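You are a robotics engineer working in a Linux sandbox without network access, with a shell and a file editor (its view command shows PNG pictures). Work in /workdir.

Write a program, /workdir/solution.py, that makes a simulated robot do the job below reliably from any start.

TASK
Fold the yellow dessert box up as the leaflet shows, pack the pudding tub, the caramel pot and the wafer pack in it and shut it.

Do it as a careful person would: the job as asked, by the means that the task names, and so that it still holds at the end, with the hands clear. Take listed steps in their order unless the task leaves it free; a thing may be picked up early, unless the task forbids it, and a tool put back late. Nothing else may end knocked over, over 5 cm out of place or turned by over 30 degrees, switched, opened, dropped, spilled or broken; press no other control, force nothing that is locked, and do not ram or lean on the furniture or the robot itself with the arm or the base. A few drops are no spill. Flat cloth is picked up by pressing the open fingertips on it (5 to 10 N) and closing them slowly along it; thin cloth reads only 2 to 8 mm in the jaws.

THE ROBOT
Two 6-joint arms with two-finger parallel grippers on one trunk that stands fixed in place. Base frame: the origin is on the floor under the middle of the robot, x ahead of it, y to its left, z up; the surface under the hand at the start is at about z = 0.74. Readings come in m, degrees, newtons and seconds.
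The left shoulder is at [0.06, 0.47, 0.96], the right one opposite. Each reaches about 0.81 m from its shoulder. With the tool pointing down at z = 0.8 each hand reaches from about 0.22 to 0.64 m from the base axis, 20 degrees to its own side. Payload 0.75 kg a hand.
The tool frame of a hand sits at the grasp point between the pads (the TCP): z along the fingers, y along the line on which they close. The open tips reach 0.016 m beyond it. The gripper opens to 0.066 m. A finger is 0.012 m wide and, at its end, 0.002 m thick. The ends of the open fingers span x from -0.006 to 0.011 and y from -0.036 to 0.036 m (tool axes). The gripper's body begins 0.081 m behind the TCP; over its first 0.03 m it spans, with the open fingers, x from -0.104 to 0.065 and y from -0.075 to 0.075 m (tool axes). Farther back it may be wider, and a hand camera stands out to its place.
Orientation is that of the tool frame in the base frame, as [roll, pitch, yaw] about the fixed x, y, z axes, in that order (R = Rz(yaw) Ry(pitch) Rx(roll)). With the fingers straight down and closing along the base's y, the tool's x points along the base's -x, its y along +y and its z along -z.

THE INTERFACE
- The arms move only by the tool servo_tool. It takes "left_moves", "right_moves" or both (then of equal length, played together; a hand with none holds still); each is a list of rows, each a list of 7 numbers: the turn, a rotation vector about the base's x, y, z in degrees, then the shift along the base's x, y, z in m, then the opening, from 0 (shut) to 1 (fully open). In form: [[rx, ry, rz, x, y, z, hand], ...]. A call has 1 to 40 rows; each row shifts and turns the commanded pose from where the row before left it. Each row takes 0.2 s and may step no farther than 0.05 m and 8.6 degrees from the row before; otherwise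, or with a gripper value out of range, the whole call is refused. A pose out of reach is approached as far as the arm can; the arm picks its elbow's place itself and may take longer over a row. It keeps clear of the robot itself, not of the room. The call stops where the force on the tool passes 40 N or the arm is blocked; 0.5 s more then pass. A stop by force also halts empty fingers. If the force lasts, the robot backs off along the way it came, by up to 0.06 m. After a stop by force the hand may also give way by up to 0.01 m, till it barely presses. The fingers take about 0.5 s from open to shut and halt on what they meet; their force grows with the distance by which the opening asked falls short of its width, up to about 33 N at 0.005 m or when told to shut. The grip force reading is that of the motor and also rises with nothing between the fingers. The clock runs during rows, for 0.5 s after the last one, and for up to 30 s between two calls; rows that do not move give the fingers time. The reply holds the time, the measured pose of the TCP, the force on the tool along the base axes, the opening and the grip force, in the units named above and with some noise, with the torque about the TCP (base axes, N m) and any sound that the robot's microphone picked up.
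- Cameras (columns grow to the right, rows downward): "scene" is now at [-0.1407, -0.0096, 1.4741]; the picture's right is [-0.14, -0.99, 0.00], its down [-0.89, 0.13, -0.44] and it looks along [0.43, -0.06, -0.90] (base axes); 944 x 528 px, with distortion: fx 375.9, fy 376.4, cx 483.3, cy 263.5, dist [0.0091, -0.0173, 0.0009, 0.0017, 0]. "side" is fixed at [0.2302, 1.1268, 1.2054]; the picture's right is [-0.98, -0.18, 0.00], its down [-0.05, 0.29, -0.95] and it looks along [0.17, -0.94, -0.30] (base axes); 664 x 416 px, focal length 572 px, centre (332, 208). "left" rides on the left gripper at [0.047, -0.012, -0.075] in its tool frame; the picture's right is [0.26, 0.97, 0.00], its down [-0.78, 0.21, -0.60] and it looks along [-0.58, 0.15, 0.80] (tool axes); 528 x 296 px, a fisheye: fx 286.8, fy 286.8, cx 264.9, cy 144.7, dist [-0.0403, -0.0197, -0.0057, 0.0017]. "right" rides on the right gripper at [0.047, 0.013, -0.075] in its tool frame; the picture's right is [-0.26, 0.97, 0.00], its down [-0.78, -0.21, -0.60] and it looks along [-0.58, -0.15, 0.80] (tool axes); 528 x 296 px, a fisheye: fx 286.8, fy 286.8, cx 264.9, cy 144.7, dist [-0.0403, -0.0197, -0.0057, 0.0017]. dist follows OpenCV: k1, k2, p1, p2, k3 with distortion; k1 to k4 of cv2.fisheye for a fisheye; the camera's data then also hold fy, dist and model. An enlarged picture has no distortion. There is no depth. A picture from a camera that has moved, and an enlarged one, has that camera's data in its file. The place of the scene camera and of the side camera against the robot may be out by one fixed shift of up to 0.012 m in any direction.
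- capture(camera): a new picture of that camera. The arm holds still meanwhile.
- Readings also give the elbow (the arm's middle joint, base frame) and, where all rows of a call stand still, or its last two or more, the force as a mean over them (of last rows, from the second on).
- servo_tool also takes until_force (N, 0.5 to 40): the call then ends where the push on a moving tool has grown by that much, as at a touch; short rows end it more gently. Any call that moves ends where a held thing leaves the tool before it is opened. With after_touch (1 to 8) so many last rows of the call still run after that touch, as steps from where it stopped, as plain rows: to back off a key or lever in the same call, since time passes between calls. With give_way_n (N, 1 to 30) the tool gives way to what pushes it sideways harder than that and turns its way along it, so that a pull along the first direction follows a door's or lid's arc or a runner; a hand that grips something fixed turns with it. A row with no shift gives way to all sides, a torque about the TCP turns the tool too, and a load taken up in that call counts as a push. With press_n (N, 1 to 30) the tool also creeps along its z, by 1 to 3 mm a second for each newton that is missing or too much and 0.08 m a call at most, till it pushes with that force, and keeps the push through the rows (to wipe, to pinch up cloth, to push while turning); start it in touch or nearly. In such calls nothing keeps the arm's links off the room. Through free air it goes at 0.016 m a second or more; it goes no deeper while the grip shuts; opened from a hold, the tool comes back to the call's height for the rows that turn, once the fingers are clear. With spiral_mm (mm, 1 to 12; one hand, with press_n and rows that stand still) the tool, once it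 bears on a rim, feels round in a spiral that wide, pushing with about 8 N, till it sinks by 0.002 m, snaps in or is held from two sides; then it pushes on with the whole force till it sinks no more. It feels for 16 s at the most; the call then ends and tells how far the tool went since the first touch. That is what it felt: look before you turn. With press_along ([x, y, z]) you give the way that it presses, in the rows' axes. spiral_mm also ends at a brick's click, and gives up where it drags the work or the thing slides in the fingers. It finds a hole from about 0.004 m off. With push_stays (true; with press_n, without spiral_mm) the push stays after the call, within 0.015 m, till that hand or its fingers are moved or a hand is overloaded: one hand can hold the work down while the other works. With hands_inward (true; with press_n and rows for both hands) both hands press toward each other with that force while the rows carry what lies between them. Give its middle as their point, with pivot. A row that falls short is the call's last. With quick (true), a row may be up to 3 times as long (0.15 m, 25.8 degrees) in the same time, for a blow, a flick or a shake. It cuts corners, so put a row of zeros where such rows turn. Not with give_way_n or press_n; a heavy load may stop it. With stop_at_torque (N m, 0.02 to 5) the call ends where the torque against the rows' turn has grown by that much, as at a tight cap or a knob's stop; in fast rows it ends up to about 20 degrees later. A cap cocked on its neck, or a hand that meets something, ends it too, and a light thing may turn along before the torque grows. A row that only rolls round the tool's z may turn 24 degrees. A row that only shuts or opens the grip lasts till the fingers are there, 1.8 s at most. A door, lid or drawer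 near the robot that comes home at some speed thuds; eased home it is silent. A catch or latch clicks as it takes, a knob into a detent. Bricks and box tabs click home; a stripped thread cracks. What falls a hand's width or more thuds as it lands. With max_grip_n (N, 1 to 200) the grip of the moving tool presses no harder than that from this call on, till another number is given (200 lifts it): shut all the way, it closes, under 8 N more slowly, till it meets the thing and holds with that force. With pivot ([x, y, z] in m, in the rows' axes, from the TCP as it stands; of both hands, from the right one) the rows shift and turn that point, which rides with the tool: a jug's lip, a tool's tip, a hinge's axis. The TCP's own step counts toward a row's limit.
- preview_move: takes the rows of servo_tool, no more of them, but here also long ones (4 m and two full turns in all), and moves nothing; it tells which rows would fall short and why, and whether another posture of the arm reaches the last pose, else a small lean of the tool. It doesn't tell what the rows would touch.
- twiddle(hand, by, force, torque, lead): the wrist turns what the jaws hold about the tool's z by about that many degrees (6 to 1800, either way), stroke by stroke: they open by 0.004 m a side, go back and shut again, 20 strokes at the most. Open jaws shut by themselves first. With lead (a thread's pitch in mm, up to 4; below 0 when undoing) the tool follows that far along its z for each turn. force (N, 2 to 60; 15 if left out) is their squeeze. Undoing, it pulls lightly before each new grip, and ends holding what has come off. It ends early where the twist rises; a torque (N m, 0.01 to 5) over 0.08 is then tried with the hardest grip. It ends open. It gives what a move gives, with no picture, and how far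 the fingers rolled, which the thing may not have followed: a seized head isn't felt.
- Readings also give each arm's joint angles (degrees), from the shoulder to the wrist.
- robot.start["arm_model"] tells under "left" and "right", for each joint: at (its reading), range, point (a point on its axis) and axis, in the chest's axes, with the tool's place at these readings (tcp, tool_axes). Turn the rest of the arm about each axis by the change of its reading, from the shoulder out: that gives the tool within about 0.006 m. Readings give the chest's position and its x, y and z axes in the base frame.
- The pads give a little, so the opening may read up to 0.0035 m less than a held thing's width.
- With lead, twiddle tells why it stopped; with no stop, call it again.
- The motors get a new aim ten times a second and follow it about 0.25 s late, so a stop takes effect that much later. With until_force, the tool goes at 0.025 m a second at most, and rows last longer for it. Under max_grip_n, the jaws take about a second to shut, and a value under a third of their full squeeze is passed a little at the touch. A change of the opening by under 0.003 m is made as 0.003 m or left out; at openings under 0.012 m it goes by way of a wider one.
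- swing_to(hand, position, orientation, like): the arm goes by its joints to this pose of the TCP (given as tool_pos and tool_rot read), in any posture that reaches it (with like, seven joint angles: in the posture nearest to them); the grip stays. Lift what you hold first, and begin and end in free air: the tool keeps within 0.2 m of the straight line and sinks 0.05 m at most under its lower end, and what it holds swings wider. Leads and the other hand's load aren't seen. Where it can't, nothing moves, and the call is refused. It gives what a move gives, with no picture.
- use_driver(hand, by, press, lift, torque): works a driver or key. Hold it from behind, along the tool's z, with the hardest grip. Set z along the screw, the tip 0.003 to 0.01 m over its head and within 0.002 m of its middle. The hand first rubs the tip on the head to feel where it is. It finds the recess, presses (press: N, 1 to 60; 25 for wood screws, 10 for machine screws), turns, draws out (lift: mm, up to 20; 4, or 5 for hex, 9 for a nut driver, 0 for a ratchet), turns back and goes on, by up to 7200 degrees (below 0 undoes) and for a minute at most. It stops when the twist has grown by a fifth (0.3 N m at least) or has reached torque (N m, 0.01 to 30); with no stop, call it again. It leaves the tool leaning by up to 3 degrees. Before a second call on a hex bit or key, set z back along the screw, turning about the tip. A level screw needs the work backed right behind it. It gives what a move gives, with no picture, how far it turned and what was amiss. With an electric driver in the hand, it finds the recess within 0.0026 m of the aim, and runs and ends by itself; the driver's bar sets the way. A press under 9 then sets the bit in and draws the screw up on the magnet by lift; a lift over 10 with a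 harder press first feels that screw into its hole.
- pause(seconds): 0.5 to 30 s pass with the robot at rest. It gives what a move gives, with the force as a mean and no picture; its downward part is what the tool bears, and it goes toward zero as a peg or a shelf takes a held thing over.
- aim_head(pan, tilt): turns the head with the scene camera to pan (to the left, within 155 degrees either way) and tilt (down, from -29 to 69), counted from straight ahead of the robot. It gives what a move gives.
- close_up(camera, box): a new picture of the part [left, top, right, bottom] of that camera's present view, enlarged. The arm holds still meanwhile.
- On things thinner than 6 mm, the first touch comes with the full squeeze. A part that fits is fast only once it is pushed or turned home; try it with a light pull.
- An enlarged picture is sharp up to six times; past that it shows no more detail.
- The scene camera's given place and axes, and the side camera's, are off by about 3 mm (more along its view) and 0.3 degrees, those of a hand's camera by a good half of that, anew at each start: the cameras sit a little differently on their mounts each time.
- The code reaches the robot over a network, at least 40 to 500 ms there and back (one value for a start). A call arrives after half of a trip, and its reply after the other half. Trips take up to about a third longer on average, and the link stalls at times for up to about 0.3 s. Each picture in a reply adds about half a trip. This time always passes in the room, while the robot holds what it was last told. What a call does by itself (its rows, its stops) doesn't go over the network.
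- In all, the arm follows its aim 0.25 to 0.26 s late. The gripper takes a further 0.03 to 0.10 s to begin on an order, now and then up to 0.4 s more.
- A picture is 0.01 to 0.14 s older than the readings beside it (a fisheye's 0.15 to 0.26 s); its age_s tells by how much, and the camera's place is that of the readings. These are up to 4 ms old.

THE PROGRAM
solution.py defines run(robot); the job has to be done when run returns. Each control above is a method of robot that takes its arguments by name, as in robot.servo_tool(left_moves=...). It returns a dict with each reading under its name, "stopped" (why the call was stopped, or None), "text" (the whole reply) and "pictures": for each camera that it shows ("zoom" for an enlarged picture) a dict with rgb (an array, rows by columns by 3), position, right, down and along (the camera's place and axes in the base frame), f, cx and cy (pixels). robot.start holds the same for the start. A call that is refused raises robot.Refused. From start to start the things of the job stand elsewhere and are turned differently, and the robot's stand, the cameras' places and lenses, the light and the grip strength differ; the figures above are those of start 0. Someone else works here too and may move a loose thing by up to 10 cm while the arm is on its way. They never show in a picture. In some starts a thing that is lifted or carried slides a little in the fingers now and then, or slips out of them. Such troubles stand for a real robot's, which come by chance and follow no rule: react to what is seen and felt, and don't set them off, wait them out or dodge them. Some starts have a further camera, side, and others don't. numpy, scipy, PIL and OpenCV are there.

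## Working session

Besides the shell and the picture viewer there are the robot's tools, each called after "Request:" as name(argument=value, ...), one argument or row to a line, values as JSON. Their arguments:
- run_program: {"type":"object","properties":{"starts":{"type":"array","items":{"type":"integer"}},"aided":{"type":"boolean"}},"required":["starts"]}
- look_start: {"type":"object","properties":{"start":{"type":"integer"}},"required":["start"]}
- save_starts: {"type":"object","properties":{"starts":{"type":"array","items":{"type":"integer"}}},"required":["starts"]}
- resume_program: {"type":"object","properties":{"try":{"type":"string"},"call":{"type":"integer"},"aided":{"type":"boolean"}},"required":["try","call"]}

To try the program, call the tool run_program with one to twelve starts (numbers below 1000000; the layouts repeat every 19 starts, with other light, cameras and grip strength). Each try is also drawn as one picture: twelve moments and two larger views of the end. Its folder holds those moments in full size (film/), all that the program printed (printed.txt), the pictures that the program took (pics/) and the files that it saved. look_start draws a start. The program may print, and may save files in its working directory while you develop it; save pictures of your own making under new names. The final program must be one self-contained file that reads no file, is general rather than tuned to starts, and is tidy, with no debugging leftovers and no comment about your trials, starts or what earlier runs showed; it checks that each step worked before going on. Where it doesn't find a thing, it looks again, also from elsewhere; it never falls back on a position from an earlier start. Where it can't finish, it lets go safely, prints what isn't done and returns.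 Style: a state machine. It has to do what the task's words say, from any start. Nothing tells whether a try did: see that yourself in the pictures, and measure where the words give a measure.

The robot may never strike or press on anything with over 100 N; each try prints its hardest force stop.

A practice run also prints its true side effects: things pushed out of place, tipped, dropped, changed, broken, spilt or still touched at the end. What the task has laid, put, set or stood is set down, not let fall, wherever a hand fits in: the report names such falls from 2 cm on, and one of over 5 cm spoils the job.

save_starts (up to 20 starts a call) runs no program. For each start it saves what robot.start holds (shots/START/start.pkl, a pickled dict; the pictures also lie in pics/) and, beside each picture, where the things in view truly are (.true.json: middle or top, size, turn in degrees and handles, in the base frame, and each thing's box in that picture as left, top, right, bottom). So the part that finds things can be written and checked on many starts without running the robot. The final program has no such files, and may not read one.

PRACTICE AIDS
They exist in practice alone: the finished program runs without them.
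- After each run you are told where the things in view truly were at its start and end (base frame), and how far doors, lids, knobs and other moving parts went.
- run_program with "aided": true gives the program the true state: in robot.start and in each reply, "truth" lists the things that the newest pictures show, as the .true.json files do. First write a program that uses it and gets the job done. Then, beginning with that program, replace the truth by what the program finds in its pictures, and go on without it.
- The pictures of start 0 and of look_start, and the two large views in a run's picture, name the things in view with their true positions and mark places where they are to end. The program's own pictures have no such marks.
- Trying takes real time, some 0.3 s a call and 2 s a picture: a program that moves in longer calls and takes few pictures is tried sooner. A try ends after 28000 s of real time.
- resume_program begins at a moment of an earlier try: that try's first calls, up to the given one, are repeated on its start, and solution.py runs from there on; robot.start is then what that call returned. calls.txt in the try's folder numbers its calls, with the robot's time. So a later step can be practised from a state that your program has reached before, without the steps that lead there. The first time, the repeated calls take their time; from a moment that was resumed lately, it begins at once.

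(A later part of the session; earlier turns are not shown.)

View /tmp/m.png

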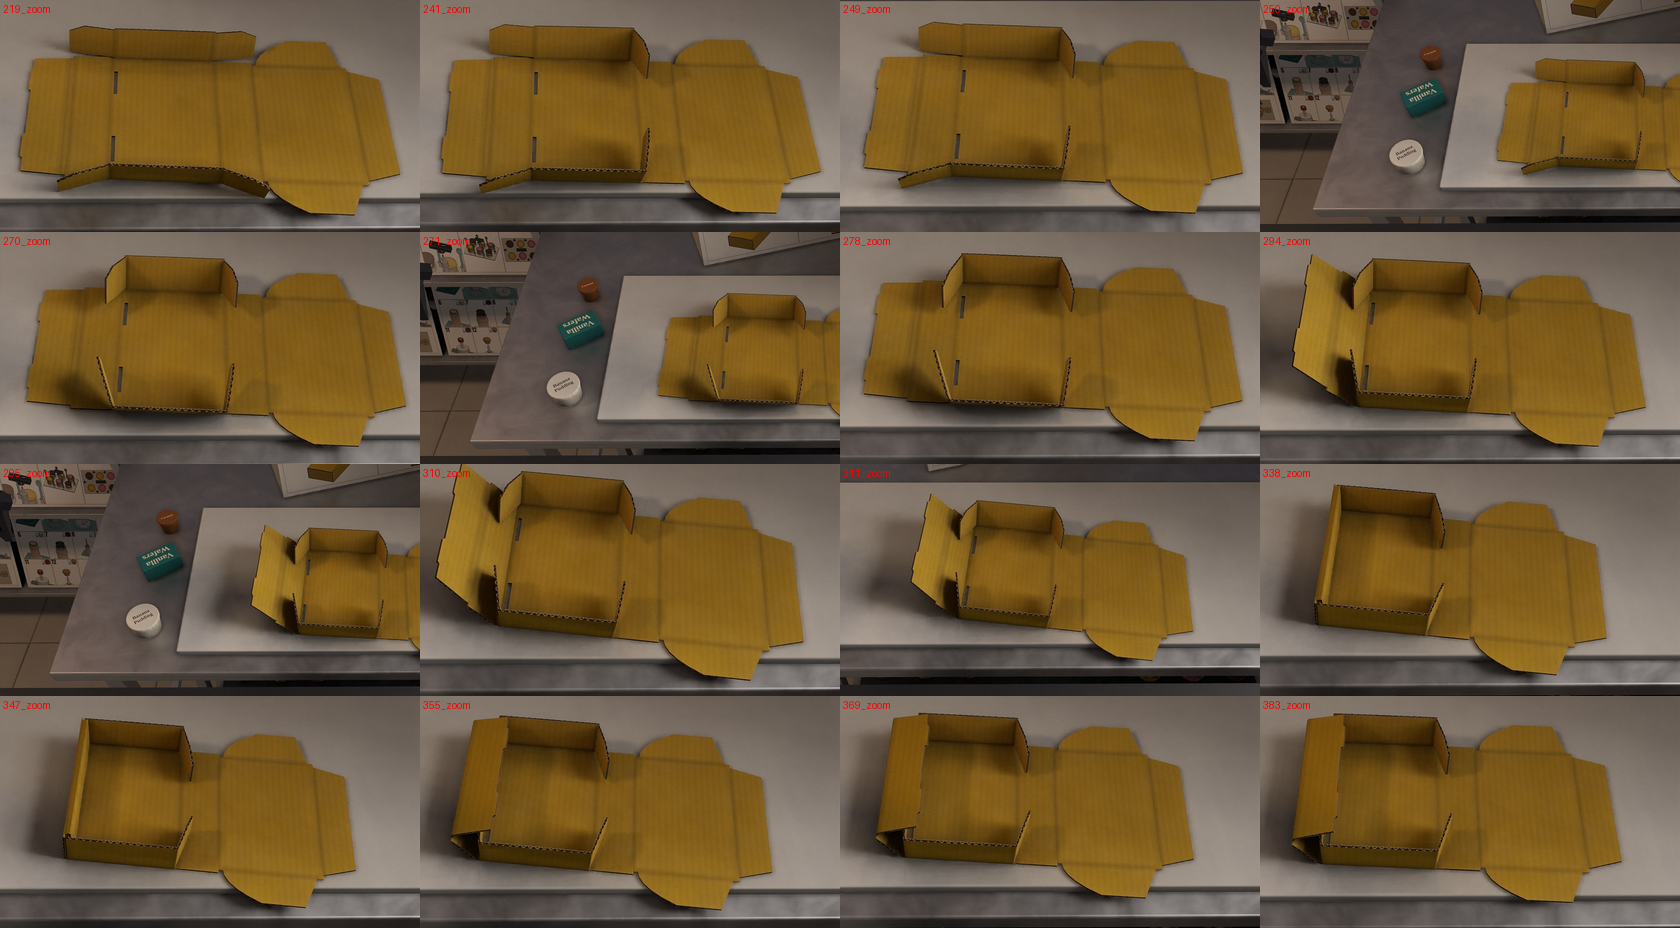

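```bash
cd /workdir/dev; cat job.py
```

```text
# ---- Job ----

class GiveUp(Exception):
    """A step has failed too often."""


SIDES = [('side', NEAR), ('side', FAR)]
FRONT_EARS = [('front ear', FAR), ('front ear', NEAR)]
BACK_EARS = [('back ear', FAR), ('back ear', NEAR)]
WINGS = [('wing', NEAR), ('wing', FAR)]


class Job(Eyes):
    """The state machine. A state judges by the last look whether its step is done, and then returns the next state.
    Otherwise it acts and returns nothing: the hands let go, the robot looks, and the same state judges again."""

    NEED_ROOM = 'overhang', 'bring_front_near', 'fold_front_ears', 'raise_front_wall', 'bring_tray_near'

    def __init__(self, robot):
        super().__init__(robot)
        self.state, self.interrupted = 'survey', None
        self.tries, self.reviewed = collections.Counter(), False

    def work(self):
        try:
            while self.state != 'done':
                self.step()
            print('The box is folded, packed and shut.')
        except GiveUp as reason:
            print(f'Not done: {self.state.replace("_", " ")} and all that follows ({reason}).')
            with contextlib.suppress(Setback):
                self.withdraw()

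    def step(self):
        """Run the present state once. After a setback, or a picture that makes no sense, it is run again on a new look."""
        try:
            if not self.reviewed:
                self.review()
            if self.state in self.NEED_ROOM and self.in_the_way():
                self.state, self.interrupted = 'clear_space', self.state
            self.reviewed = False
            following = getattr(self, self.state)()
            if following:
                self.state, self.reviewed = following, True
        except (Setback, ValueError, IndexError, cv2.error) as setback:
            print(f'{self.state}: {setback}')
            self.attempt('recover', 25)

    def attempt(self, what, limit=4):
        """Count a try at something, and tell how many went before it."""
        self.tries[what] += 1
        if self.tries[what] > limit:
            raise GiveUp(f'{limit} tries to {what} were not enough')
        return self.tries[what] - 1

    def withdraw(self):
        with contextlib.suppress(Setback):
            let_go(self, self.left, self.right)
        park(self, self.left, self.right)

    def review(self):
        """Take the hands away and see how things stand."""
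        self.withdraw()
        if self.board:
            self.look_at_box()
            if self.state in ('survey', 'clear_space', 'pack', *self.NEED_ROOM):
                self.look_at_goods()

    def slack_creases(self, creases, least):
        """Those of the creases that are bent by less than they should be."""
        return [crease for crease in creases if self.box.bends[crease] < least]

    def middle(self, y):
        """The x of the board's middle line at a y."""
        return self.board.foot[0] - np.tan(np.radians(self.board.yaw)) * (y - self.board.foot[1])

    def overhanging(self):
        """The side that can be reached from below when it sticks out over the board's edge."""
        return NEAR if self.middle(-0.075) > 0.426 else FAR

    def is_at(self, goal, dx, dy, turned=5):
        return abs(self.box.x - goal.x) < dx and abs(self.box.y - goal.y) < dy and abs(self.box.yaw - goal.yaw) < turned

    def station(self, x, y):
        """The box at a working place, but farther off if the board is, and then farther left to stay in the left hand's reach."""
        farther = max(self.middle(y) - 0.465, 0)
        return Box(x + farther, y + 0.9 * farther, 0, self.box.bends)

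    def edge_station(self):
        """The blank with one side out over the board's edge."""
        middle = self.middle(-0.075)
        x = np.clip(0.405, middle - 0.058, middle - 0.04) if self.overhanging() == NEAR else np.clip(0.445, middle + 0.042, middle + 0.05)
        return Box(x, -0.075 - 1.2 * max(x - 0.405, 0), self.board.yaw, self.box.bends)

    def back_station(self):
        """The box at the place where the right hand reaches all of its lid."""
        return Box(max(0.41, self.middle(-0.07) - 0.08), -0.067, 1, self.box.bends)

    def packing_station(self):
        """The tray at the place where the left hand reaches all of its inside."""
        return self.station(0.39, -0.005)

    def room(self):
        """The y up to which the folding takes room."""
        return self.station(0.4, -0.022).y + 0.21

    def in_the_way(self):
        return [name for name, place in self.goods.items()
                if GOODS[name].surface(place)[:, 1].min() < self.room() and not self.is_in_tray(place)]

    def overhangs(self, roughly=False):
        """Whether the blank is at the board's edge; the more tries that has taken, the less exact it has to be."""
        ease = max(self.tries['slide the blank over the edge'] / 3, 1) + roughly
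        far_enough = abs(self.on_board(self.box.at(0, 0))[0]) > (0.031 if roughly else 0.034)
        return far_enough and self.is_at(self.edge_station(), 0.007 * ease, 0.014 * ease, 3 * ease)

    def is_rolled(self):
        return self.box.bends['front'] > 76 and self.box.bends['rim'] + self.box.bends['inner'] > 150

    def is_in_tray(self, place):
        return self.box.bends['rim'] > 45 and (np.abs(self.box.measure(place.foot)[:2]) < (90, 66)).all()

    def is_packed(self, name):
        place = self.goods[name]
        extent = np.abs(self.box.measure(GOODS[name].surface(place))[:, :2]).max(0)
        off = np.linalg.norm(self.box.measure(place.foot)[:2] - SLOTS[name].middle)
        return not place.lying and (extent < (84, 52)).all() and off < 12

    def is_tucked(self):
        """Only a flap that is behind the front wall holds the lid this low."""
        return self.box.bends['back'] > 78 and self.box.bends['back'] + self.box.bends['lid'] > 160

    def set_aside(self, names):
        """Set one of these things aside, or else one that stands close to them. If there is no way to, they are looked for anew."""
        distance = {name: np.linalg.norm(place.foot - self.goods[names[0]].foot) for name, place in self.goods.items()}
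        close = [name for name in sorted(distance, key=distance.get) if name not in names and distance[name] < 0.12]
        if not any(Transfer(self, name).set_aside() for name in names + close):
            del self.goods[names[0]]
            raise Setback(f'there is no way to take the {names[0]}')

    def slide_blank(self, goal):
        """Slide the blank by its base, or turn it by its lid if it is mainly askew."""
        if self.is_at(goal, 0.02, 0.025, 90) and abs(self.box.yaw - goal.yaw) > 3:
            drag(self, Box(self.box.x, self.box.y, goal.yaw, self.box.bends), -190)
        else:
            drag(self, goal, -10)

    # The states, in their order.

    def survey(self):
        if self.board:
            return 'clear_space'
        self.attempt('find the box')
        self.search_blank()
        self.calibrate()
        self.look_at_board()

    def clear_space(self):
        """The three things must not stand where the blank is slid and folded."""
        if not self.in_the_way():
            return self.interrupted or 'overhang'
        self.attempt('clear space', 12)
        self.set_aside(sorted(self.in_the_way(), key=lambda name: -self.goods[name].foot[1]))

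    def overhang(self):
        """Flat card cannot be taken off the board, so one side is slid out over the board's edge."""
        if self.overhangs():
            return 'calibrate_again'
        self.attempt('slide the blank over the edge', 9)
        self.slide_blank(self.edge_station())

    def calibrate_again(self):
        """The blank now lies where the hands will work, which is where their errors matter."""
        if self.loose:
            return 'prime_side'
        self.attempt('calibrate', 3)
        self.calibrate()
        self.look_at_board()
        self.loose = list(SIDES)

    def prime_side(self):
        s = -self.overhanging()
        if self.box.bends['side', s] > 5:
            return 'fold_sides'
        if not self.overhangs(roughly=True):
            return 'overhang'
        prime_side(self, s, 38 + 5 * self.attempt('bend a side up'))

    def fold_sides(self):
        self.loose = SIDES + FRONT_EARS + BACK_EARS
        sides = self.slack_creases(SIDES, 66)
        if not sides:
            return 'fold_back_ears'
        s = self.overhanging() if len(sides) > 1 else sides[0][1]
        if s == self.overhanging() and self.box.bends['side', s] < 5 and not self.overhangs(roughly=True):
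            return 'overhang'
        more = 3 * self.attempt(f'fold side {s}')
        hold(self, self.left, -20, 40, 28)
        fold_side(self, s, (10 if s == NEAR else 15) + more)

    def fold_back_ears(self):
        if not (ears := self.slack_creases(BACK_EARS, 64)):
            return 'bring_front_near'
        self.attempt('fold the back ears')
        hold(self, self.left, -20, 40, 28)
        for ear in ears:
            fold_ear(self, self.right, ear, 15, 3)

    def bring_front_near(self):
        goal, ease = self.station(0.4, -0.022), max(self.tries['slide the blank to the left'] / 3, 1)
        if self.is_at(goal, 0.008 * ease, 0.01 * ease, 5 * ease):
            return 'fold_front_ears'
        self.attempt('slide the blank to the left', 6)
        self.slide_blank(goal)

    def fold_front_ears(self):
        if not (ears := self.slack_creases(FRONT_EARS, 64)):
            return 'stand_far_side'
        squeeze = 2 + self.attempt('fold the front ears')
        hold(self, self.right, 0, -38, 26, towards=(0, -1))
        for ear in ears:
            fold_ear(self, self.left, ear, 22 if ear[1] == FAR else 15, squeeze)

    def stand_far_side(self):
        """A side that leans out would let its ear jam the inner wall."""
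        if self.box.bends['side', FAR] > 72 or self.tries['stand the far side up']:
            return 'raise_front_wall'
        self.attempt('stand the far side up')
        hold(self, self.right, 0, -38, 26, towards=(0, -1))
        grip_side(self, self.left, FAR, 25)

    def raise_front_wall(self):
        self.loose = SIDES + FRONT_EARS + BACK_EARS + ['front', 'rim', 'inner']
        if self.box.bends['front'] > 28:
            return 'roll_front_wall'
        self.attempt('raise the front wall')
        raise_front(self)

    def roll_front_wall(self):
        if self.is_rolled():
            return 'seat_tabs'
        self.attempt('roll the inner wall')
        self.heard = ''
        roll_front(self)

    def seat_tabs(self):
        """The rim is pressed level, and once more and harder unless both tabs have been heard to click."""
        if not self.is_rolled():
            return 'roll_front_wall'
        if self.tries['seat the tabs'] >= (1 if self.heard.count('click') > 1 else 2):
            self.box.bends.update({'front': 90, 'rim': 85, 'inner': 95, **dict.fromkeys(SIDES + FRONT_EARS, 90)})
            self.loose = BACK_EARS + ['back', 'lid']
            return 'bring_back_near'
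        press_rim(self, 20, 15 + 6 * self.attempt('seat the tabs'))

    def bring_back_near(self):
        if self.is_at(self.back_station(), 0.012, 0.015, 4):
            return 'fold_wings' if self.box.bends['back'] + max(self.box.bends['lid'], 0) > 18 else 'square_back_ears'
        self.attempt('slide the tray to the right', 12)
        slide_tray(self, self.back_station())

    def square_back_ears(self):
        """An ear that stands out over the back wall would jam it."""
        ears = self.slack_creases(BACK_EARS, 87)
        if not ears or self.tries['square the back ears'] > self.tries['raise the back wall']:
            return 'raise_back_wall'
        self.attempt('square the back ears', 5)
        press_rim(self, 35, 15)
        for ear in ears:
            fold_ear(self, self.right, ear, 15, 4)

    def raise_back_wall(self):
        if self.box.bends['back'] > 18:
            return 'bring_back_near'
        if self.slack_creases(BACK_EARS, 87) and self.tries['square the back ears'] <= self.tries['raise the back wall']:
            return 'square_back_ears'
        self.attempt('raise the back wall')
        raise_back(self)

    def fold_wings(self):
        self.loose = ['back', 'lid', 'flap', *WINGS]
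        if not (wings := self.slack_creases(WINGS, 80)):
            return 'fold_flap'
        if not self.is_at(self.back_station(), 0.015, 0.025):
            return 'bring_back_near'
        s = wings[0][1]
        tried = self.attempt(f'fold wing {s}', 7)
        hold(self, self.left, 0, -12, 22, towards=(0, 1), force=22, gap=0.06)
        if self.box.bends['wing', s] < 40:
            turn_wing(self, s)
        else:
            pinch_wing(self, s, 2 + 3 * min(tried, 3))

    def fold_flap(self):
        if self.box.bends['flap'] > 46:
            return 'bring_tray_near'
        fold_flap(self, 112 + 5 * self.attempt('fold the flap'))

    def bring_tray_near(self):
        if self.is_at(self.packing_station(), 0.01, 0.01, 6):
            return 'pack'
        self.attempt('slide the tray to the left', 9)
        slide_tray(self, self.packing_station())

    def pack(self):
        if not self.is_at(self.packing_station(), 0.018, 0.018, 8):
            return 'bring_tray_near'
        for name in SLOTS:
            if name not in self.goods:
                raise Setback(f'the {name} is nowhere to be seen')
            if not self.is_packed(name):
                self.attempt(f'pack the {name}', 6)
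                if not Transfer(self, name).pack():
                    self.set_aside([name])
                return None
        return 'shut_lid'

    def shut_lid(self):
        self.loose = ['back', 'lid', 'flap']
        if self.is_tucked():
            return 'press_lid_home'
        if not self.is_at(self.packing_station(), 0.02, 0.02, 8) and self.box.bends['back'] + self.box.bends['lid'] < 100:
            self.attempt('slide the tray back')
            return slide_tray(self, self.packing_station())
        self.attempt('shut the lid')
        press_rim(self, 35, 10)
        raise_lid(self)
        self.move(self.left, dict(force=0 * Z, rows=2), dict(p=self.left.p + 0.04 * Y + 0.025 * Z))
        park(self, self.left)
        self.look_at_box()
        if self.box.bends['back'] < 80 or (self.pose(self.right)[0] - self.right.p)[2] > 0.012:
            raise Setback('the fingers did not get astride of the lid')
        tuck_flap(self)
        press_lid(self, 15)

    def press_lid_home(self):
        if not self.is_tucked():
            return 'shut_lid'
        if lid_is_flush(self.close_up(self.box.corners()), self.box):
            return 'done'
        press_lid(self, min(15 + 3 * self.attempt('press the lid home', 8), 24))


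def run(robot):
    Job(robot).work()
```

```bash
cd /workdir/dev; cat act.py
```

```text
# ---- Folding ----

def park(rig, *arms):
    """Take hands that touch nothing out of the way and out of the picture."""
    height = rig.box.corners()[:, 2].max() - BOARD_TOP + 0.05 if rig.box else 0.15
    ways = {}
    for arm in arms:
        if not arm.parked:
            arm.trim = np.zeros(6)
            rest = dict(p=np.array([0.32, 0.45 * arm.side, 0.95]), R=leaning(-arm.side * X))
            ways[arm] = rig.travel(arm, rest, max(height, 0.1))
    if ways:
        rig.together(ways, quick=True, max_grip_n=200)
    for arm in ways:
        if arm.adrift:
            rig.regain(arm)
        arm.parked = True


def let_go(rig, *arms):
    """Ease off, open what is shut, and draw back along the fingers."""
    ways = {arm: [dict(force=0 * Z, rows=2), dict(gap=max(arm.gap, 0.03), rows=1 if arm.gap > 0.03 else 4),
                  dict(p=arm.p - 0.045 * arm.R[:, 2])] for arm in arms if not arm.parked}
    if ways:
        rig.together(ways)


def reaching(arm, place, leant):
    """Tool axes with as little more lean as it takes to reach a place."""
    for more in range(0, 16, 2):
        if arm.chain.slack(**at(place, leant(more))) > 0.02:
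            break
    return leant(more)


def hold(rig, arm, u, v, lean, towards=None, closing=None, force=20, gap=0.0, height=3):
    """Press on the box from above with both fingertips."""
    box = rig.box
    place = box.at(u, v, height)
    towards = box.along(*towards) if towards else unit((arm.chain.points[0] - place) * [1, 1, 0])
    R = reaching(arm, place, lambda more: leaning(box.along(*(closing or (-arm.side, 0))), towards, lean + more))
    rig.go(arm, at(place + 0.015 * Z, R, gap=gap))
    rig.settle(arm, within=0.003)
    rig.move(arm, at(place, R, step=0.008), dict(force=-force * Z))


def drag(rig, goal, v):
    """Slide the box over the board under the two right fingertips."""
    arm = rig.right
    hold(rig, arm, 0, v, 15, towards=(0, -1), force=6, gap=0.06)
    T = turn(Z, goal.yaw - rig.box.yaw)
    p = goal.at(0, 0) + T @ (arm.p - rig.box.at(0, 0))
    rig.move(arm, dict(force=2 * unit(p - arm.p) - 6 * Z), dict(p=p, R=T @ arm.R, step=0.011), wait=2)
    rig.box = goal


class Hook:
    """The outer finger of an open hand, as a hook under a cut edge that turns about a crease."""

    def __init__(self, rig, arm, crease, edge, tilt=12, lean=10):
        self.rig, self.arm, self.edge = rig, arm, edge
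        point, axis = rig.box.on('base', *PANELS[crease][1]), unit(rig.box.along(*HINGES[crease][1]))
        self.pivot = point + axis * ((edge - point) @ axis)
        spoke = edge - self.pivot
        self.out, self.length = unit(spoke * [1, 1, 0]), np.linalg.norm(spoke)
        self.start = np.degrees(np.arcsin(spoke[2] / self.length))
        across = axis * np.sign(axis @ (arm.chain.points[0] - edge))
        tilt = min(tilt, np.interp(edge[0], [0.24, 0.26, 0.28, 0.3], [5, 12, 17, 35]))  # the robot's own deck is close
        R = reaching(arm, edge - 0.025 * self.out,
                     lambda more: turn(np.cross(Z, self.out), tilt - more / 3) @ leaning(np.cross(Z, across), across, lean + more))
        roll = max(abs(arm.chain.posture(self.pivot + self.length * unit(self.out + k * Z), R)[0][5]) for k in (0, 1, 2, 9))
        self.R = R @ turn(Z, 180) if roll > np.radians(170) else R
        self.corner = tip(np.sign(self.R[:, 1] @ self.out)) - 0.004 * np.sign(self.R[2, 0]) * min(lean / 10, 1) * X
        self.depth, self.push, self.arc = 0, 0, []

    def at(self, point, share=1, **more):
        """The waypoint with a point on the pad, a share of the hook's depth up from the tip."""
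        return at(point, self.R, self.corner - share * self.depth * Z, **more)

    def catch(self, push, lowest, depth=0.012):
        """Come down outside the edge and bear on it, no lower than lowest over the board or than the other finger allows."""
        lowest = max(lowest, 0.001 - FULL_GAP * abs(self.R[2, 1]))
        self.depth, self.push = min(depth, self.edge[2] - BOARD_TOP - lowest), push
        self.rig.go(self.arm, self.at(self.edge + 0.012 * (self.out - self.R[:, 2]), 0, gap=FULL_GAP))
        self.rig.settle(self.arm, within=0.0015)
        self.rig.move(self.arm, self.at(self.edge + 0.01 * self.out, step=0.008, force=-2 * Z),
                      self.at(self.edge, force=-Z - push * self.out, rows=3), dict(rows=1))

    def swing(self, top, pace, moment=0.1, press=0):
        """Take the edge up to an angle; toward the upright the finger goes over to the outer face."""
        for angle in np.linspace(self.start, top, int((top - self.start) / pace) + 2)[1:]:
            c, s, over = np.cos(np.radians(angle)), np.sin(np.radians(angle)), np.interp(angle, [60, 90], [0, 1])
            radial, normal, r = c * self.out + s * Z, c * Z - s * self.out, self.length - 0.012 * over
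            force = moment / r * min((angle - self.start) / 15, 1) * normal - np.interp(angle, [30, 60], [self.push, 0]) * radial
            self.arc.append(self.at(self.pivot + r * radial - 0.0015 * over * normal, 1 - over, force=force, rows=1))
        self.rig.move(self.arm, *self.arc, *[dict(force=press * normal)] * (press > 0), wait=2)
        if press:
            self.rig.move(self.arm, dict(force=normal), *self.arc[-2:-7:-1])

    def leave(self, rise):
        """Let the edge go, outward and upward."""
        p = self.arm.p
        self.rig.move(self.arm, dict(p=p + 0.012 * self.out + rise * Z, force=0 * Z, rows=3), dict(p=p + 0.03 * self.out + 0.045 * Z))


def prime_side(rig, s, top):
    """Pin one side down and lift the whole blank by the opposite, overhanging one: the pinned side keeps a slant."""
    if s == FAR:
        hold(rig, rig.right, 118, -133, 0, closing=(0, 1), gap=0.064)
        hook = Hook(rig, rig.left, ('side', s), rig.box.on(('side', -s), -139.7, 30), lean=12)
    else:
        hold(rig, rig.left, -118, 45, 10, towards=(0, 1), closing=(0, 1), gap=0.064)
        hook = Hook(rig, rig.right, ('side', s), rig.box.on(('side', -s), 139.7, -45), lean=25)
    hook.catch(1.7, -0.012)
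    hook.swing(top, 4, moment=0.25)
    rig.move(hook.arm, *hook.arc[-2::-1], hook.at(hook.edge, force=0 * Z))
    hook.leave(0)
    rig.box.bends['side', s] = 9


def fold_side(rig, s, press):
    """Fold a side far over, so that it springs back to about upright."""
    edge = rig.box.on(('side', s), s * 139.7, -38)
    hook = Hook(rig, rig.right, ('side', s), edge, lean=10 if s == NEAR else 20)
    hook.catch(1.7, 0 if rig.floor(edge, 0.002) == BOARD_TOP else -0.008)
    hook.swing(150, 8, press=press)
    hook.leave(0.03)
    rig.box.bends['side', s] = 80


def fold_ear(rig, arm, ear, lean, squeeze):
    """Sweep an ear round with the outer finger, held low, and squeeze it toward its side."""
    box, s, out = rig.box, ear[1], PANELS[ear][2][1]
    R = leaning(box.along(-out, 0), box.along(0, out), lean)
    outer = np.sign(R[:, 1] @ box.along(s, 0))

    def finger(u, v, gap, fu=0, fv=0, height=10, **more):
        return at(box.at(s * u, out * v, height), R, tip(outer, gap / 1000), gap=gap / 1000, force=box.along(s * fu, out * fv), **more)

    v = 104 if out > 0 else 101
    way = [(138, v, 66), (94, v, 50, -1), (76, v - 3, 44, -1.2)] if box.bends[ear] < 55 else [(62, 104, 44)]
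    rig.go(arm, finger(*way[0], height=60))
    rig.settle(arm, within=0.003)
    rig.move(arm, *[finger(*point) for point in way], finger(62, 90, 44, -0.8, -0.8), finger(54, 70, 44, 0, -1), step=0.01)
    way = (55, 48, 36, 0.5, -1), (60, 40, 27, 0.8, -0.8), (66, 34, 18, 1, -0.7), (73, 31, 10, 1.5, -0.5)
    rig.move(arm, *[finger(*point) for point in way[:squeeze]], step=0.008, wait=2)
    rig.move(arm, finger(54, 40, 10, height=25, rows=3), finger(52, 50, 10, height=80, rows=3))
    box.bends[ear] = 68 + 5 * squeeze


def grip_side(rig, arm, s, lean=23):
    """Take a side by its faces, which stands it upright."""
    box, v = rig.box, 22 * arm.side
    R = leaning(box.along(-arm.side, 0), box.along(0, arm.side), lean)
    rig.go(arm, at(box.at(s * 97, v + 3 * arm.side, 65), R, gap=0.05))
    rig.move(arm, at(box.at(s * 95, v, 20), R, step=0.015), at(box.at(s * 91.5, v, 20), R, gap=0, rows=4), wait=2)
    box.bends['side', s] = 90


def raise_front(rig):
    """Tilt the blank by its near side, hook the front edge, and swing the front wall up."""
    box, holder = rig.box, rig.right
    grip_side(rig, holder, NEAR)
    held = holder.p
    rig.move(holder, dict(p=held + box.along(0.003, 0, 0.04), step=0.008, force=box.along(0, 0.7)))
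    hook = Hook(rig, rig.left, 'front', box.on('inner', 0, 168) + 0.0192 * Z, tilt=20, lean=0)
    hook.catch(1.9, 0.002)
    rig.move(holder, dict(p=held, step=0.008, force=box.along(0, 1.5)), dict(force=box.along(0, 1, -15)))
    hook.swing(100, 6)
    hook.leave(0.03)
    box.bends['front'] = 50


def roll_front(rig):
    """Stand the front wall up, roll the inner wall over the ears and pinch it against them."""
    box, arm = rig.box, rig.left
    grip_side(rig, rig.right, NEAR)
    rig.move(rig.right, dict(force=box.along(0, 1, -15)))

    def finger(v, height, gap, fv=0, fz=0, lean=0, up=0, side=-1, **more):
        R = leaning(box.along(0, 1), box.along(0, 1), lean)
        local = tip(side, gap / 1000) - np.array([0, 0.4 * up + 2 * (up > 0), up]) / 1000
        return at(box.at(28, v, height), R, local, gap=gap / 1000, force=box.along(0, fv, fz), **more)

    angles = np.radians([20, 35, 50, 65, 80, 95])
    over = [finger(62 - 40 * s + 3 * c, 50 + 40 * c + 3 * s, gap, -2.3 * c * c, -2.8 * s, 14, rows=2)
            for c, s, gap in zip(np.cos(angles), np.sin(angles), (66, 66, 66, 62, 56, 51))]
    if box.bends['rim'] + box.bends['inner'] < 65:
        _, v, height = box.measure(box.on('inner', 0, 168))
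        rig.go(arm, finger(v + 15, height, 0, lean=28, up=12), height=0.13)
        way = []
        for angle in np.linspace(np.degrees(np.arctan2(height, v - 66.6)), 90, 9):
            c, s, push = np.cos(np.radians(angle)), np.sin(np.radians(angle)), np.interp(angle, [30, 70], [1.5, 0])
            way.append(finger(66.6 + 101 * c + 1.5 * s, 101 * s, np.interp(angle, [45, 90], [0, 60]),
                              -push * c - 0.5 * s, 0.5 * c - push * s, np.interp(angle, [50, 90], [28, 12]), 12, rows=1 if way else 3))
        rig.move(arm, *way)
        rig.move(arm, *over[:3])
        rig.move(arm, *over[3:])
    else:
        rig.go(arm, finger(122, 60, 66, lean=42, side=1), height=0.13)
        way = (112, 26, 66, 0), (92, 28, 66, -1.5), (78, 36, 66, -2.8), (68, 39, 66, -3.2)
        rig.move(arm, *[finger(*point, lean=42, side=1) for point in way], step=0.008, wait=3)
        rig.move(arm, finger(68, 39, 52, -3.2, lean=30, side=1, rows=4), finger(68, 38, 45, -3, lean=16, side=1, rows=5), wait=1)
    rig.move(arm, finger(25, 36, 46, 0, -2.5, 13, rows=2), finger(31, 24, 39, 0, -2, 10, rows=2), finger(39, 19, 29, 0, -1, 6, rows=2),
             finger(39, 3.5, 30, 0, -8, rows=5), wait=2)
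    rig.move(arm, finger(39, 5, 30, rows=2), finger(54, 5, 14, rows=4), dict(rows=2), dict(finger(58.5, 8, 9, rows=2), gap=0))
    rig.move(arm, dict(rows=2), wait=5)
    box.bends.update({'front': 90, 'rim': 80, 'inner': 100, **{(part, s): 90 for part in ('side', 'front ear') for s in (NEAR, FAR)}})
    if 0.006 < rig.gap(arm) < 0.013:
        rig.move(arm, dict(rows=2), max_grip_n=6)
        seat_pinched_wall(rig)
    rig.move(arm, finger(38, 16, 60, rows=5), finger(38, 30, 60))


def seat_pinched_wall(rig):
    """While the left hand pinches the front wall, press its rim down with the right hand till the tabs click."""
    box, arm = rig.box, rig.right
    let_go(rig, arm)
    R = leaning(box.along(1, 0.8), box.along(-1, -0.9), 33)
    rig.move(arm, at(box.at(-104, 10, 80), R, gap=0), at(box.at(-88, 62, 70), R), at(box.at(-72, 62, 64), R), step=0.015)
    rig.settle(arm, within=0.0015)
    rig.move(arm, at(box.at(-72, 62, 52), R, step=0.008))
    for force in 14, 20, 26:
        if rig.heard.count('click') < 2:
            rig.move(arm, dict(force=-force * Z), wait=2)
    rig.move(arm, dict(force=0 * Z, rows=3), at(box.at(-80, 55, 80), R))


def press_rim(rig, lean, force):
    """Press on the top of the front wall with both fingertips of the left hand."""
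    box, arm = rig.box, rig.left
    R = leaning(box.along(-1, 0), box.along(0, 1), lean)
    corner = tip() - 0.004 * np.sign(R[2, 0]) * X
    rig.go(arm, at(box.at(0, 62, 70), R, corner, gap=0.06))
    rig.settle(arm, within=0.0015)
    rig.move(arm, at(box.at(0, 62, 51), R, corner, step=0.008), dict(force=-force * Z), wait=2)


def on_front_wall(box, u=-15, height=22, **more):
    """The waypoint with the fingers on both faces of the front wall."""
    return at(box.at(u, 63.3, height), leaning(box.along(0, 1), box.along(-1, 0), 20), **more)


def grip_front_wall(rig):
    rig.go(rig.left, on_front_wall(rig.box, -28, 65, gap=0.04))
    rig.move(rig.left, on_front_wall(rig.box, step=0.015), dict(gap=0, rows=3), wait=3)
    if not 0.005 < rig.gap(rig.left) < 0.016:
        raise Setback('the fingers missed the front wall')


def slide_tray(rig, goal):
    """Slide the box over the board by its front wall."""
    grip_front_wall(rig)
    rig.move(rig.left, on_front_wall(goal, step=0.011), wait=2)
    rig.settle(rig.left, within=0.004, tries=1)
    rig.box = goal


def raise_back(rig):
    """Tip the tray by its front wall, hook the end of the flap, and swing the back wall up."""
    box, holder, grip = rig.box, rig.left, on_front_wall(rig.box)
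    grip_front_wall(rig)
    edge, T = box.at(0, 68, 0), turn(box.along(-1, 0), 10)
    rig.move(holder, dict(p=edge + T @ (grip['p'] - edge), R=T @ grip['R'], rows=4))
    hook = Hook(rig, rig.right, 'back', box.on('flap', 15, -272) + 0.041 * Z, tilt=35, lean=0)
    hook.catch(0.8, 0.002, depth=0.024)
    rig.move(holder, dict(grip, rows=4), dict(force=-12 * Z))
    hook.swing(96, 4)
    rig.move(hook.arm, *[dict(point, force=point['force'] / 2) for point in hook.arc[:int(0.46 * len(hook.arc)):-1]])
    hook.leave(0.03)
    box.bends.update(back=33, lid=5)


def wing_jaws(box, s, roll, out, v, gap, flip=1, slant=0, **more):
    """The waypoint with the fingers along a wing's crease, rolled round it and so far out from it."""
    c, n = np.cos(np.radians(roll)), np.sin(np.radians(roll))
    R = frame(box.along(s * c * slant, 1, n * slant, 'lid'), flip * box.along(-s * n, 0, c, 'lid'))
    return at(box.on('lid', s * (87.1 + out * c), v, out * n), R, gap=gap / 1000, **more)


def turn_wing(rig, s):
    """Turn a wing up by its faces; the lid is bent forward meanwhile, so that it stays steep."""
    box, arm, start = rig.box, rig.right, rig.box.bends['wing', s]
    rig.go(arm, wing_jaws(box, s, start, 24, -250, 60), height=0.2)
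    rig.move(arm, dict(rows=2), wing_jaws(box, s, start, 23, -200, 60, step=0.015), dict(gap=0, rows=3), wait=2)
    shapes = [box.bent({'lid': lid}) for lid in np.linspace(box.bends['lid'], 44, 18)]
    rig.move(arm, *[wing_jaws(shape, s, roll, 23, -200, 0, rows=1) for shape, roll in zip(shapes, np.linspace(start, 112, 18))], wait=2)
    rig.move(arm, wing_jaws(shapes[-1], s, 95, 28, -200, 50, rows=4), wing_jaws(shapes[-1], s, 95, 40, -290, 50))
    box.bends.update({('wing', s): 55, 'lid': 20})


def pinch_wing(rig, s, ahead):
    """Take wing and lid from outside and pinch the fold flat. The lid is pushed some degrees ahead, so that it lies on its finger."""
    box, arm = rig.box, rig.right

    def jaws(roll, *place, pushed=0, **more):
        return wing_jaws(box.bent({'back': box.bends['back'] + pushed}), s, roll, *place, -s, 0.34 * (180 - roll) / 60, **more)

    rig.go(arm, jaws(120, -18, -305, 66), height=0.2)
    rig.move(arm, dict(rows=2), jaws(120, -18, -260, 66), dict(rows=2), jaws(120, -14, -190, 66), step=0.012, wait=1)
    way = [jaws(180 - half, 33 * np.cos(np.radians(half)) - 12 + half / 9, -190, 66 * np.sin(np.radians(half)), pushed=ahead, rows=2)
           for half in np.linspace(60, 0, 11)]
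    rig.move(arm, jaws(120, 6, -190, 66, pushed=ahead, rows=4), *way[:5], wait=1)
    rig.move(arm, *way[5:], wait=3)
    rig.move(arm, jaws(160, 18, -190, 28, pushed=ahead / 2, rows=3), jaws(135, 5, -190, 66, rows=4), jaws(135, -5, -300, 66), step=0.02)
    box.bends['wing', s] = 92


def fold_flap(rig, top):
    """Take the flap by its faces and bend it beyond square. The tray is free to slide and to rock meanwhile."""
    box, arm, start = rig.box, rig.right, rig.box.bends['flap']
    heel, rock = box.at(0, -66.6), max(box.bends['back'] + box.bends['lid'] - 40, 0)

    def jaws(flap, v, gap, **more):
        shape, T = box.bent({'flap': flap}), turn(box.along(1, 0), np.interp(flap, [60, top], [0, rock]))
        R = T @ frame(shape.along(0, 1, 0, 'flap'), shape.along(0, 0, 1, 'flap'))
        return at(heel + T @ (shape.on('flap', 0, v) - heel), R, gap=gap / 1000, **more)

    rig.go(arm, jaws(start, -300, 60), height=0.2)
    rig.move(arm, jaws(start, -250, 60, step=0.015), dict(gap=0, rows=3), wait=2)
    rig.move(arm, *[jaws(flap, -250, 0, rows=1) for flap in np.linspace(start, top, 28)[1:]], wait=2)
    rig.move(arm, *[jaws(flap, -250, 0, rows=1) for flap in np.linspace(top, 62, 13)[1:]], wait=2)
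    rig.move(arm, dict(gap=0.05, rows=4), jaws(62, -300, 50), step=0.015)
    box.bends['flap'] = 60


def straddle(box, lid, fv=0, fz=0, **more):
    """The waypoint with one fingertip behind the back wall and the other on the lid."""
    shape = box.bent({'back': 90, 'lid': lid})
    heel, crease, up = box.at(0, -68.3, 28), shape.on('lid', 0, -114.7, -1.5), shape.along(0, -1, 0, 'lid')
    k = (crease - heel) @ up
    toe = crease + up * (np.sqrt(k * k + FULL_GAP ** 2 - (crease - heel) @ (crease - heel)) - k)
    return at(heel, frame(np.cross(toe - heel, box.along(1, 0)), toe - heel), tip(-1), gap=FULL_GAP, force=box.along(0, fv, fz), **more)


def raise_lid(rig):
    """Push the lid up and half over, and end astride of its crease."""
    box, arm = rig.box, rig.right

    def finger(back, lid, v, w, lean, push=0, shift=(0, 0, 0), **more):
        shape = box.bent({'back': back, 'lid': lid})
        R, force = leaning(box.along(0, 1), box.along(0, -1), lean), push * shape.along(0, 0, 1, 'lid')
        return at(shape.on('lid', 0, v, w) + box.along(*shift) / 1000, R, tip(1), gap=FULL_GAP, force=force, **more)

    back, lid = box.bends['back'], box.bends['lid']
    more = np.clip(lid - 18, 0, 30)
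    rig.go(arm, finger(back, lid, -238, 0, 35, shift=(0, -55, 70)), height=0.18)
    way = [finger(back, lid, -238, 0, 35, shift=(0, -35, 10)), finger(back, lid, -238, 0, 35, shift=(0, -16, -12))]
    for t in np.linspace(0, 1, 9):
        shape = back + t * (90 - back), lid + t * (28 + more - lid)
        way.append(finger(*shape, -224 + 30 * t * t, -3 - 8 * max(np.cos(np.radians(sum(shape))), 0), 35 - 0.7 * more * t, t))
    rig.move(arm, *way, step=0.012)
    rig.move(arm, finger(90, 28 + more, -165, -3, 34 - 0.5 * more, 1), finger(90, 28 + more, -146, -3, 36, 1), step=0.008, wait=2)
    behind = straddle(box, 36 + 0.7 * more, 1, -0.6)
    rig.move(arm, dict(behind, p=behind['p'] + box.along(0, -0.008, -0.004)), straddle(box, 48 + more / 3, 1.3, -1.4), step=0.005, wait=2)
    box.bends.update(back=90, lid=45 + more / 2)


def tuck_flap(rig):
    """Bend the flap under with both left fingertips, lower it behind the front wall and press the lid on."""
    box, arm, holder = rig.box, rig.left, rig.right
    start, flap = box.bends['lid'], box.bends['flap']

    def fingers(lid, flap, w=-1.5, push=0, **more):
        shape = box.bent({'lid': lid, 'flap': flap})
        place = shape.on('flap', 0, -264, w)
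        force = push * unit(shape.on('lid', 0, -114.7) - place) - 0.15 * push * Z
        return at(place, leaning(box.along(-1, 0), box.along(0, 1), 32), tip() - 0.005 * X, gap=0.05, force=force, **more)

    rig.go(arm, fingers(start, flap, -25))
    rig.settle(arm, within=0.0015)
    rig.move(arm, fingers(start, flap, step=0.008), wait=1)
    for lid, flap, push in (52, flap + 8, 1.5), (56, flap + 22, 2.5), (59, 98, 3), (63, 113, 3.3), (70, 113, 3.3), (75.5, 111, 3.2):
        lid = max(lid, min(start, 60))
        rig.together({arm: [fingers(lid, flap, push=push, rows=4)], holder: [straddle(box, lid - 3, 0.95 * push, rows=4)]}, wait=1)
        rig.settle(arm, holder, within=0.002, tries=2)
    rig.move(holder, straddle(box, 76, 4, -4, rows=3))
    arm.trim, holder.trim = np.zeros(6), np.zeros(6)
    away = dict(p=arm.p + box.along(0, 0.025, 0.004), force=0 * Z, rows=5)
    rig.together({arm: [away], holder: [straddle(box, 78, 0.5, -5, rows=5)]}, wait=1)
    rig.move(holder, straddle(box, 88, 0, -7, rows=5), wait=2)
    rig.move(arm, dict(p=arm.p + 0.03 * Z))
    box.bends.update(lid=90, flap=90)


def press_lid(rig, force):
    """Press the front of the lid home while the right hand leaves, and let go slowly, or it may spring up again."""
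    arm = rig.left
    hold(rig, arm, 0, 42, 25, towards=(0, 1), force=force, gap=0.05, height=49)
    let_go(rig, rig.right)
    park(rig, rig.right)
    rig.move(arm, dict(force=0 * Z, rows=6), dict(rows=4), dict(p=arm.p + 0.012 * Z, rows=18))
    rig.box.bends.update(back=88, lid=93, flap=86)
```

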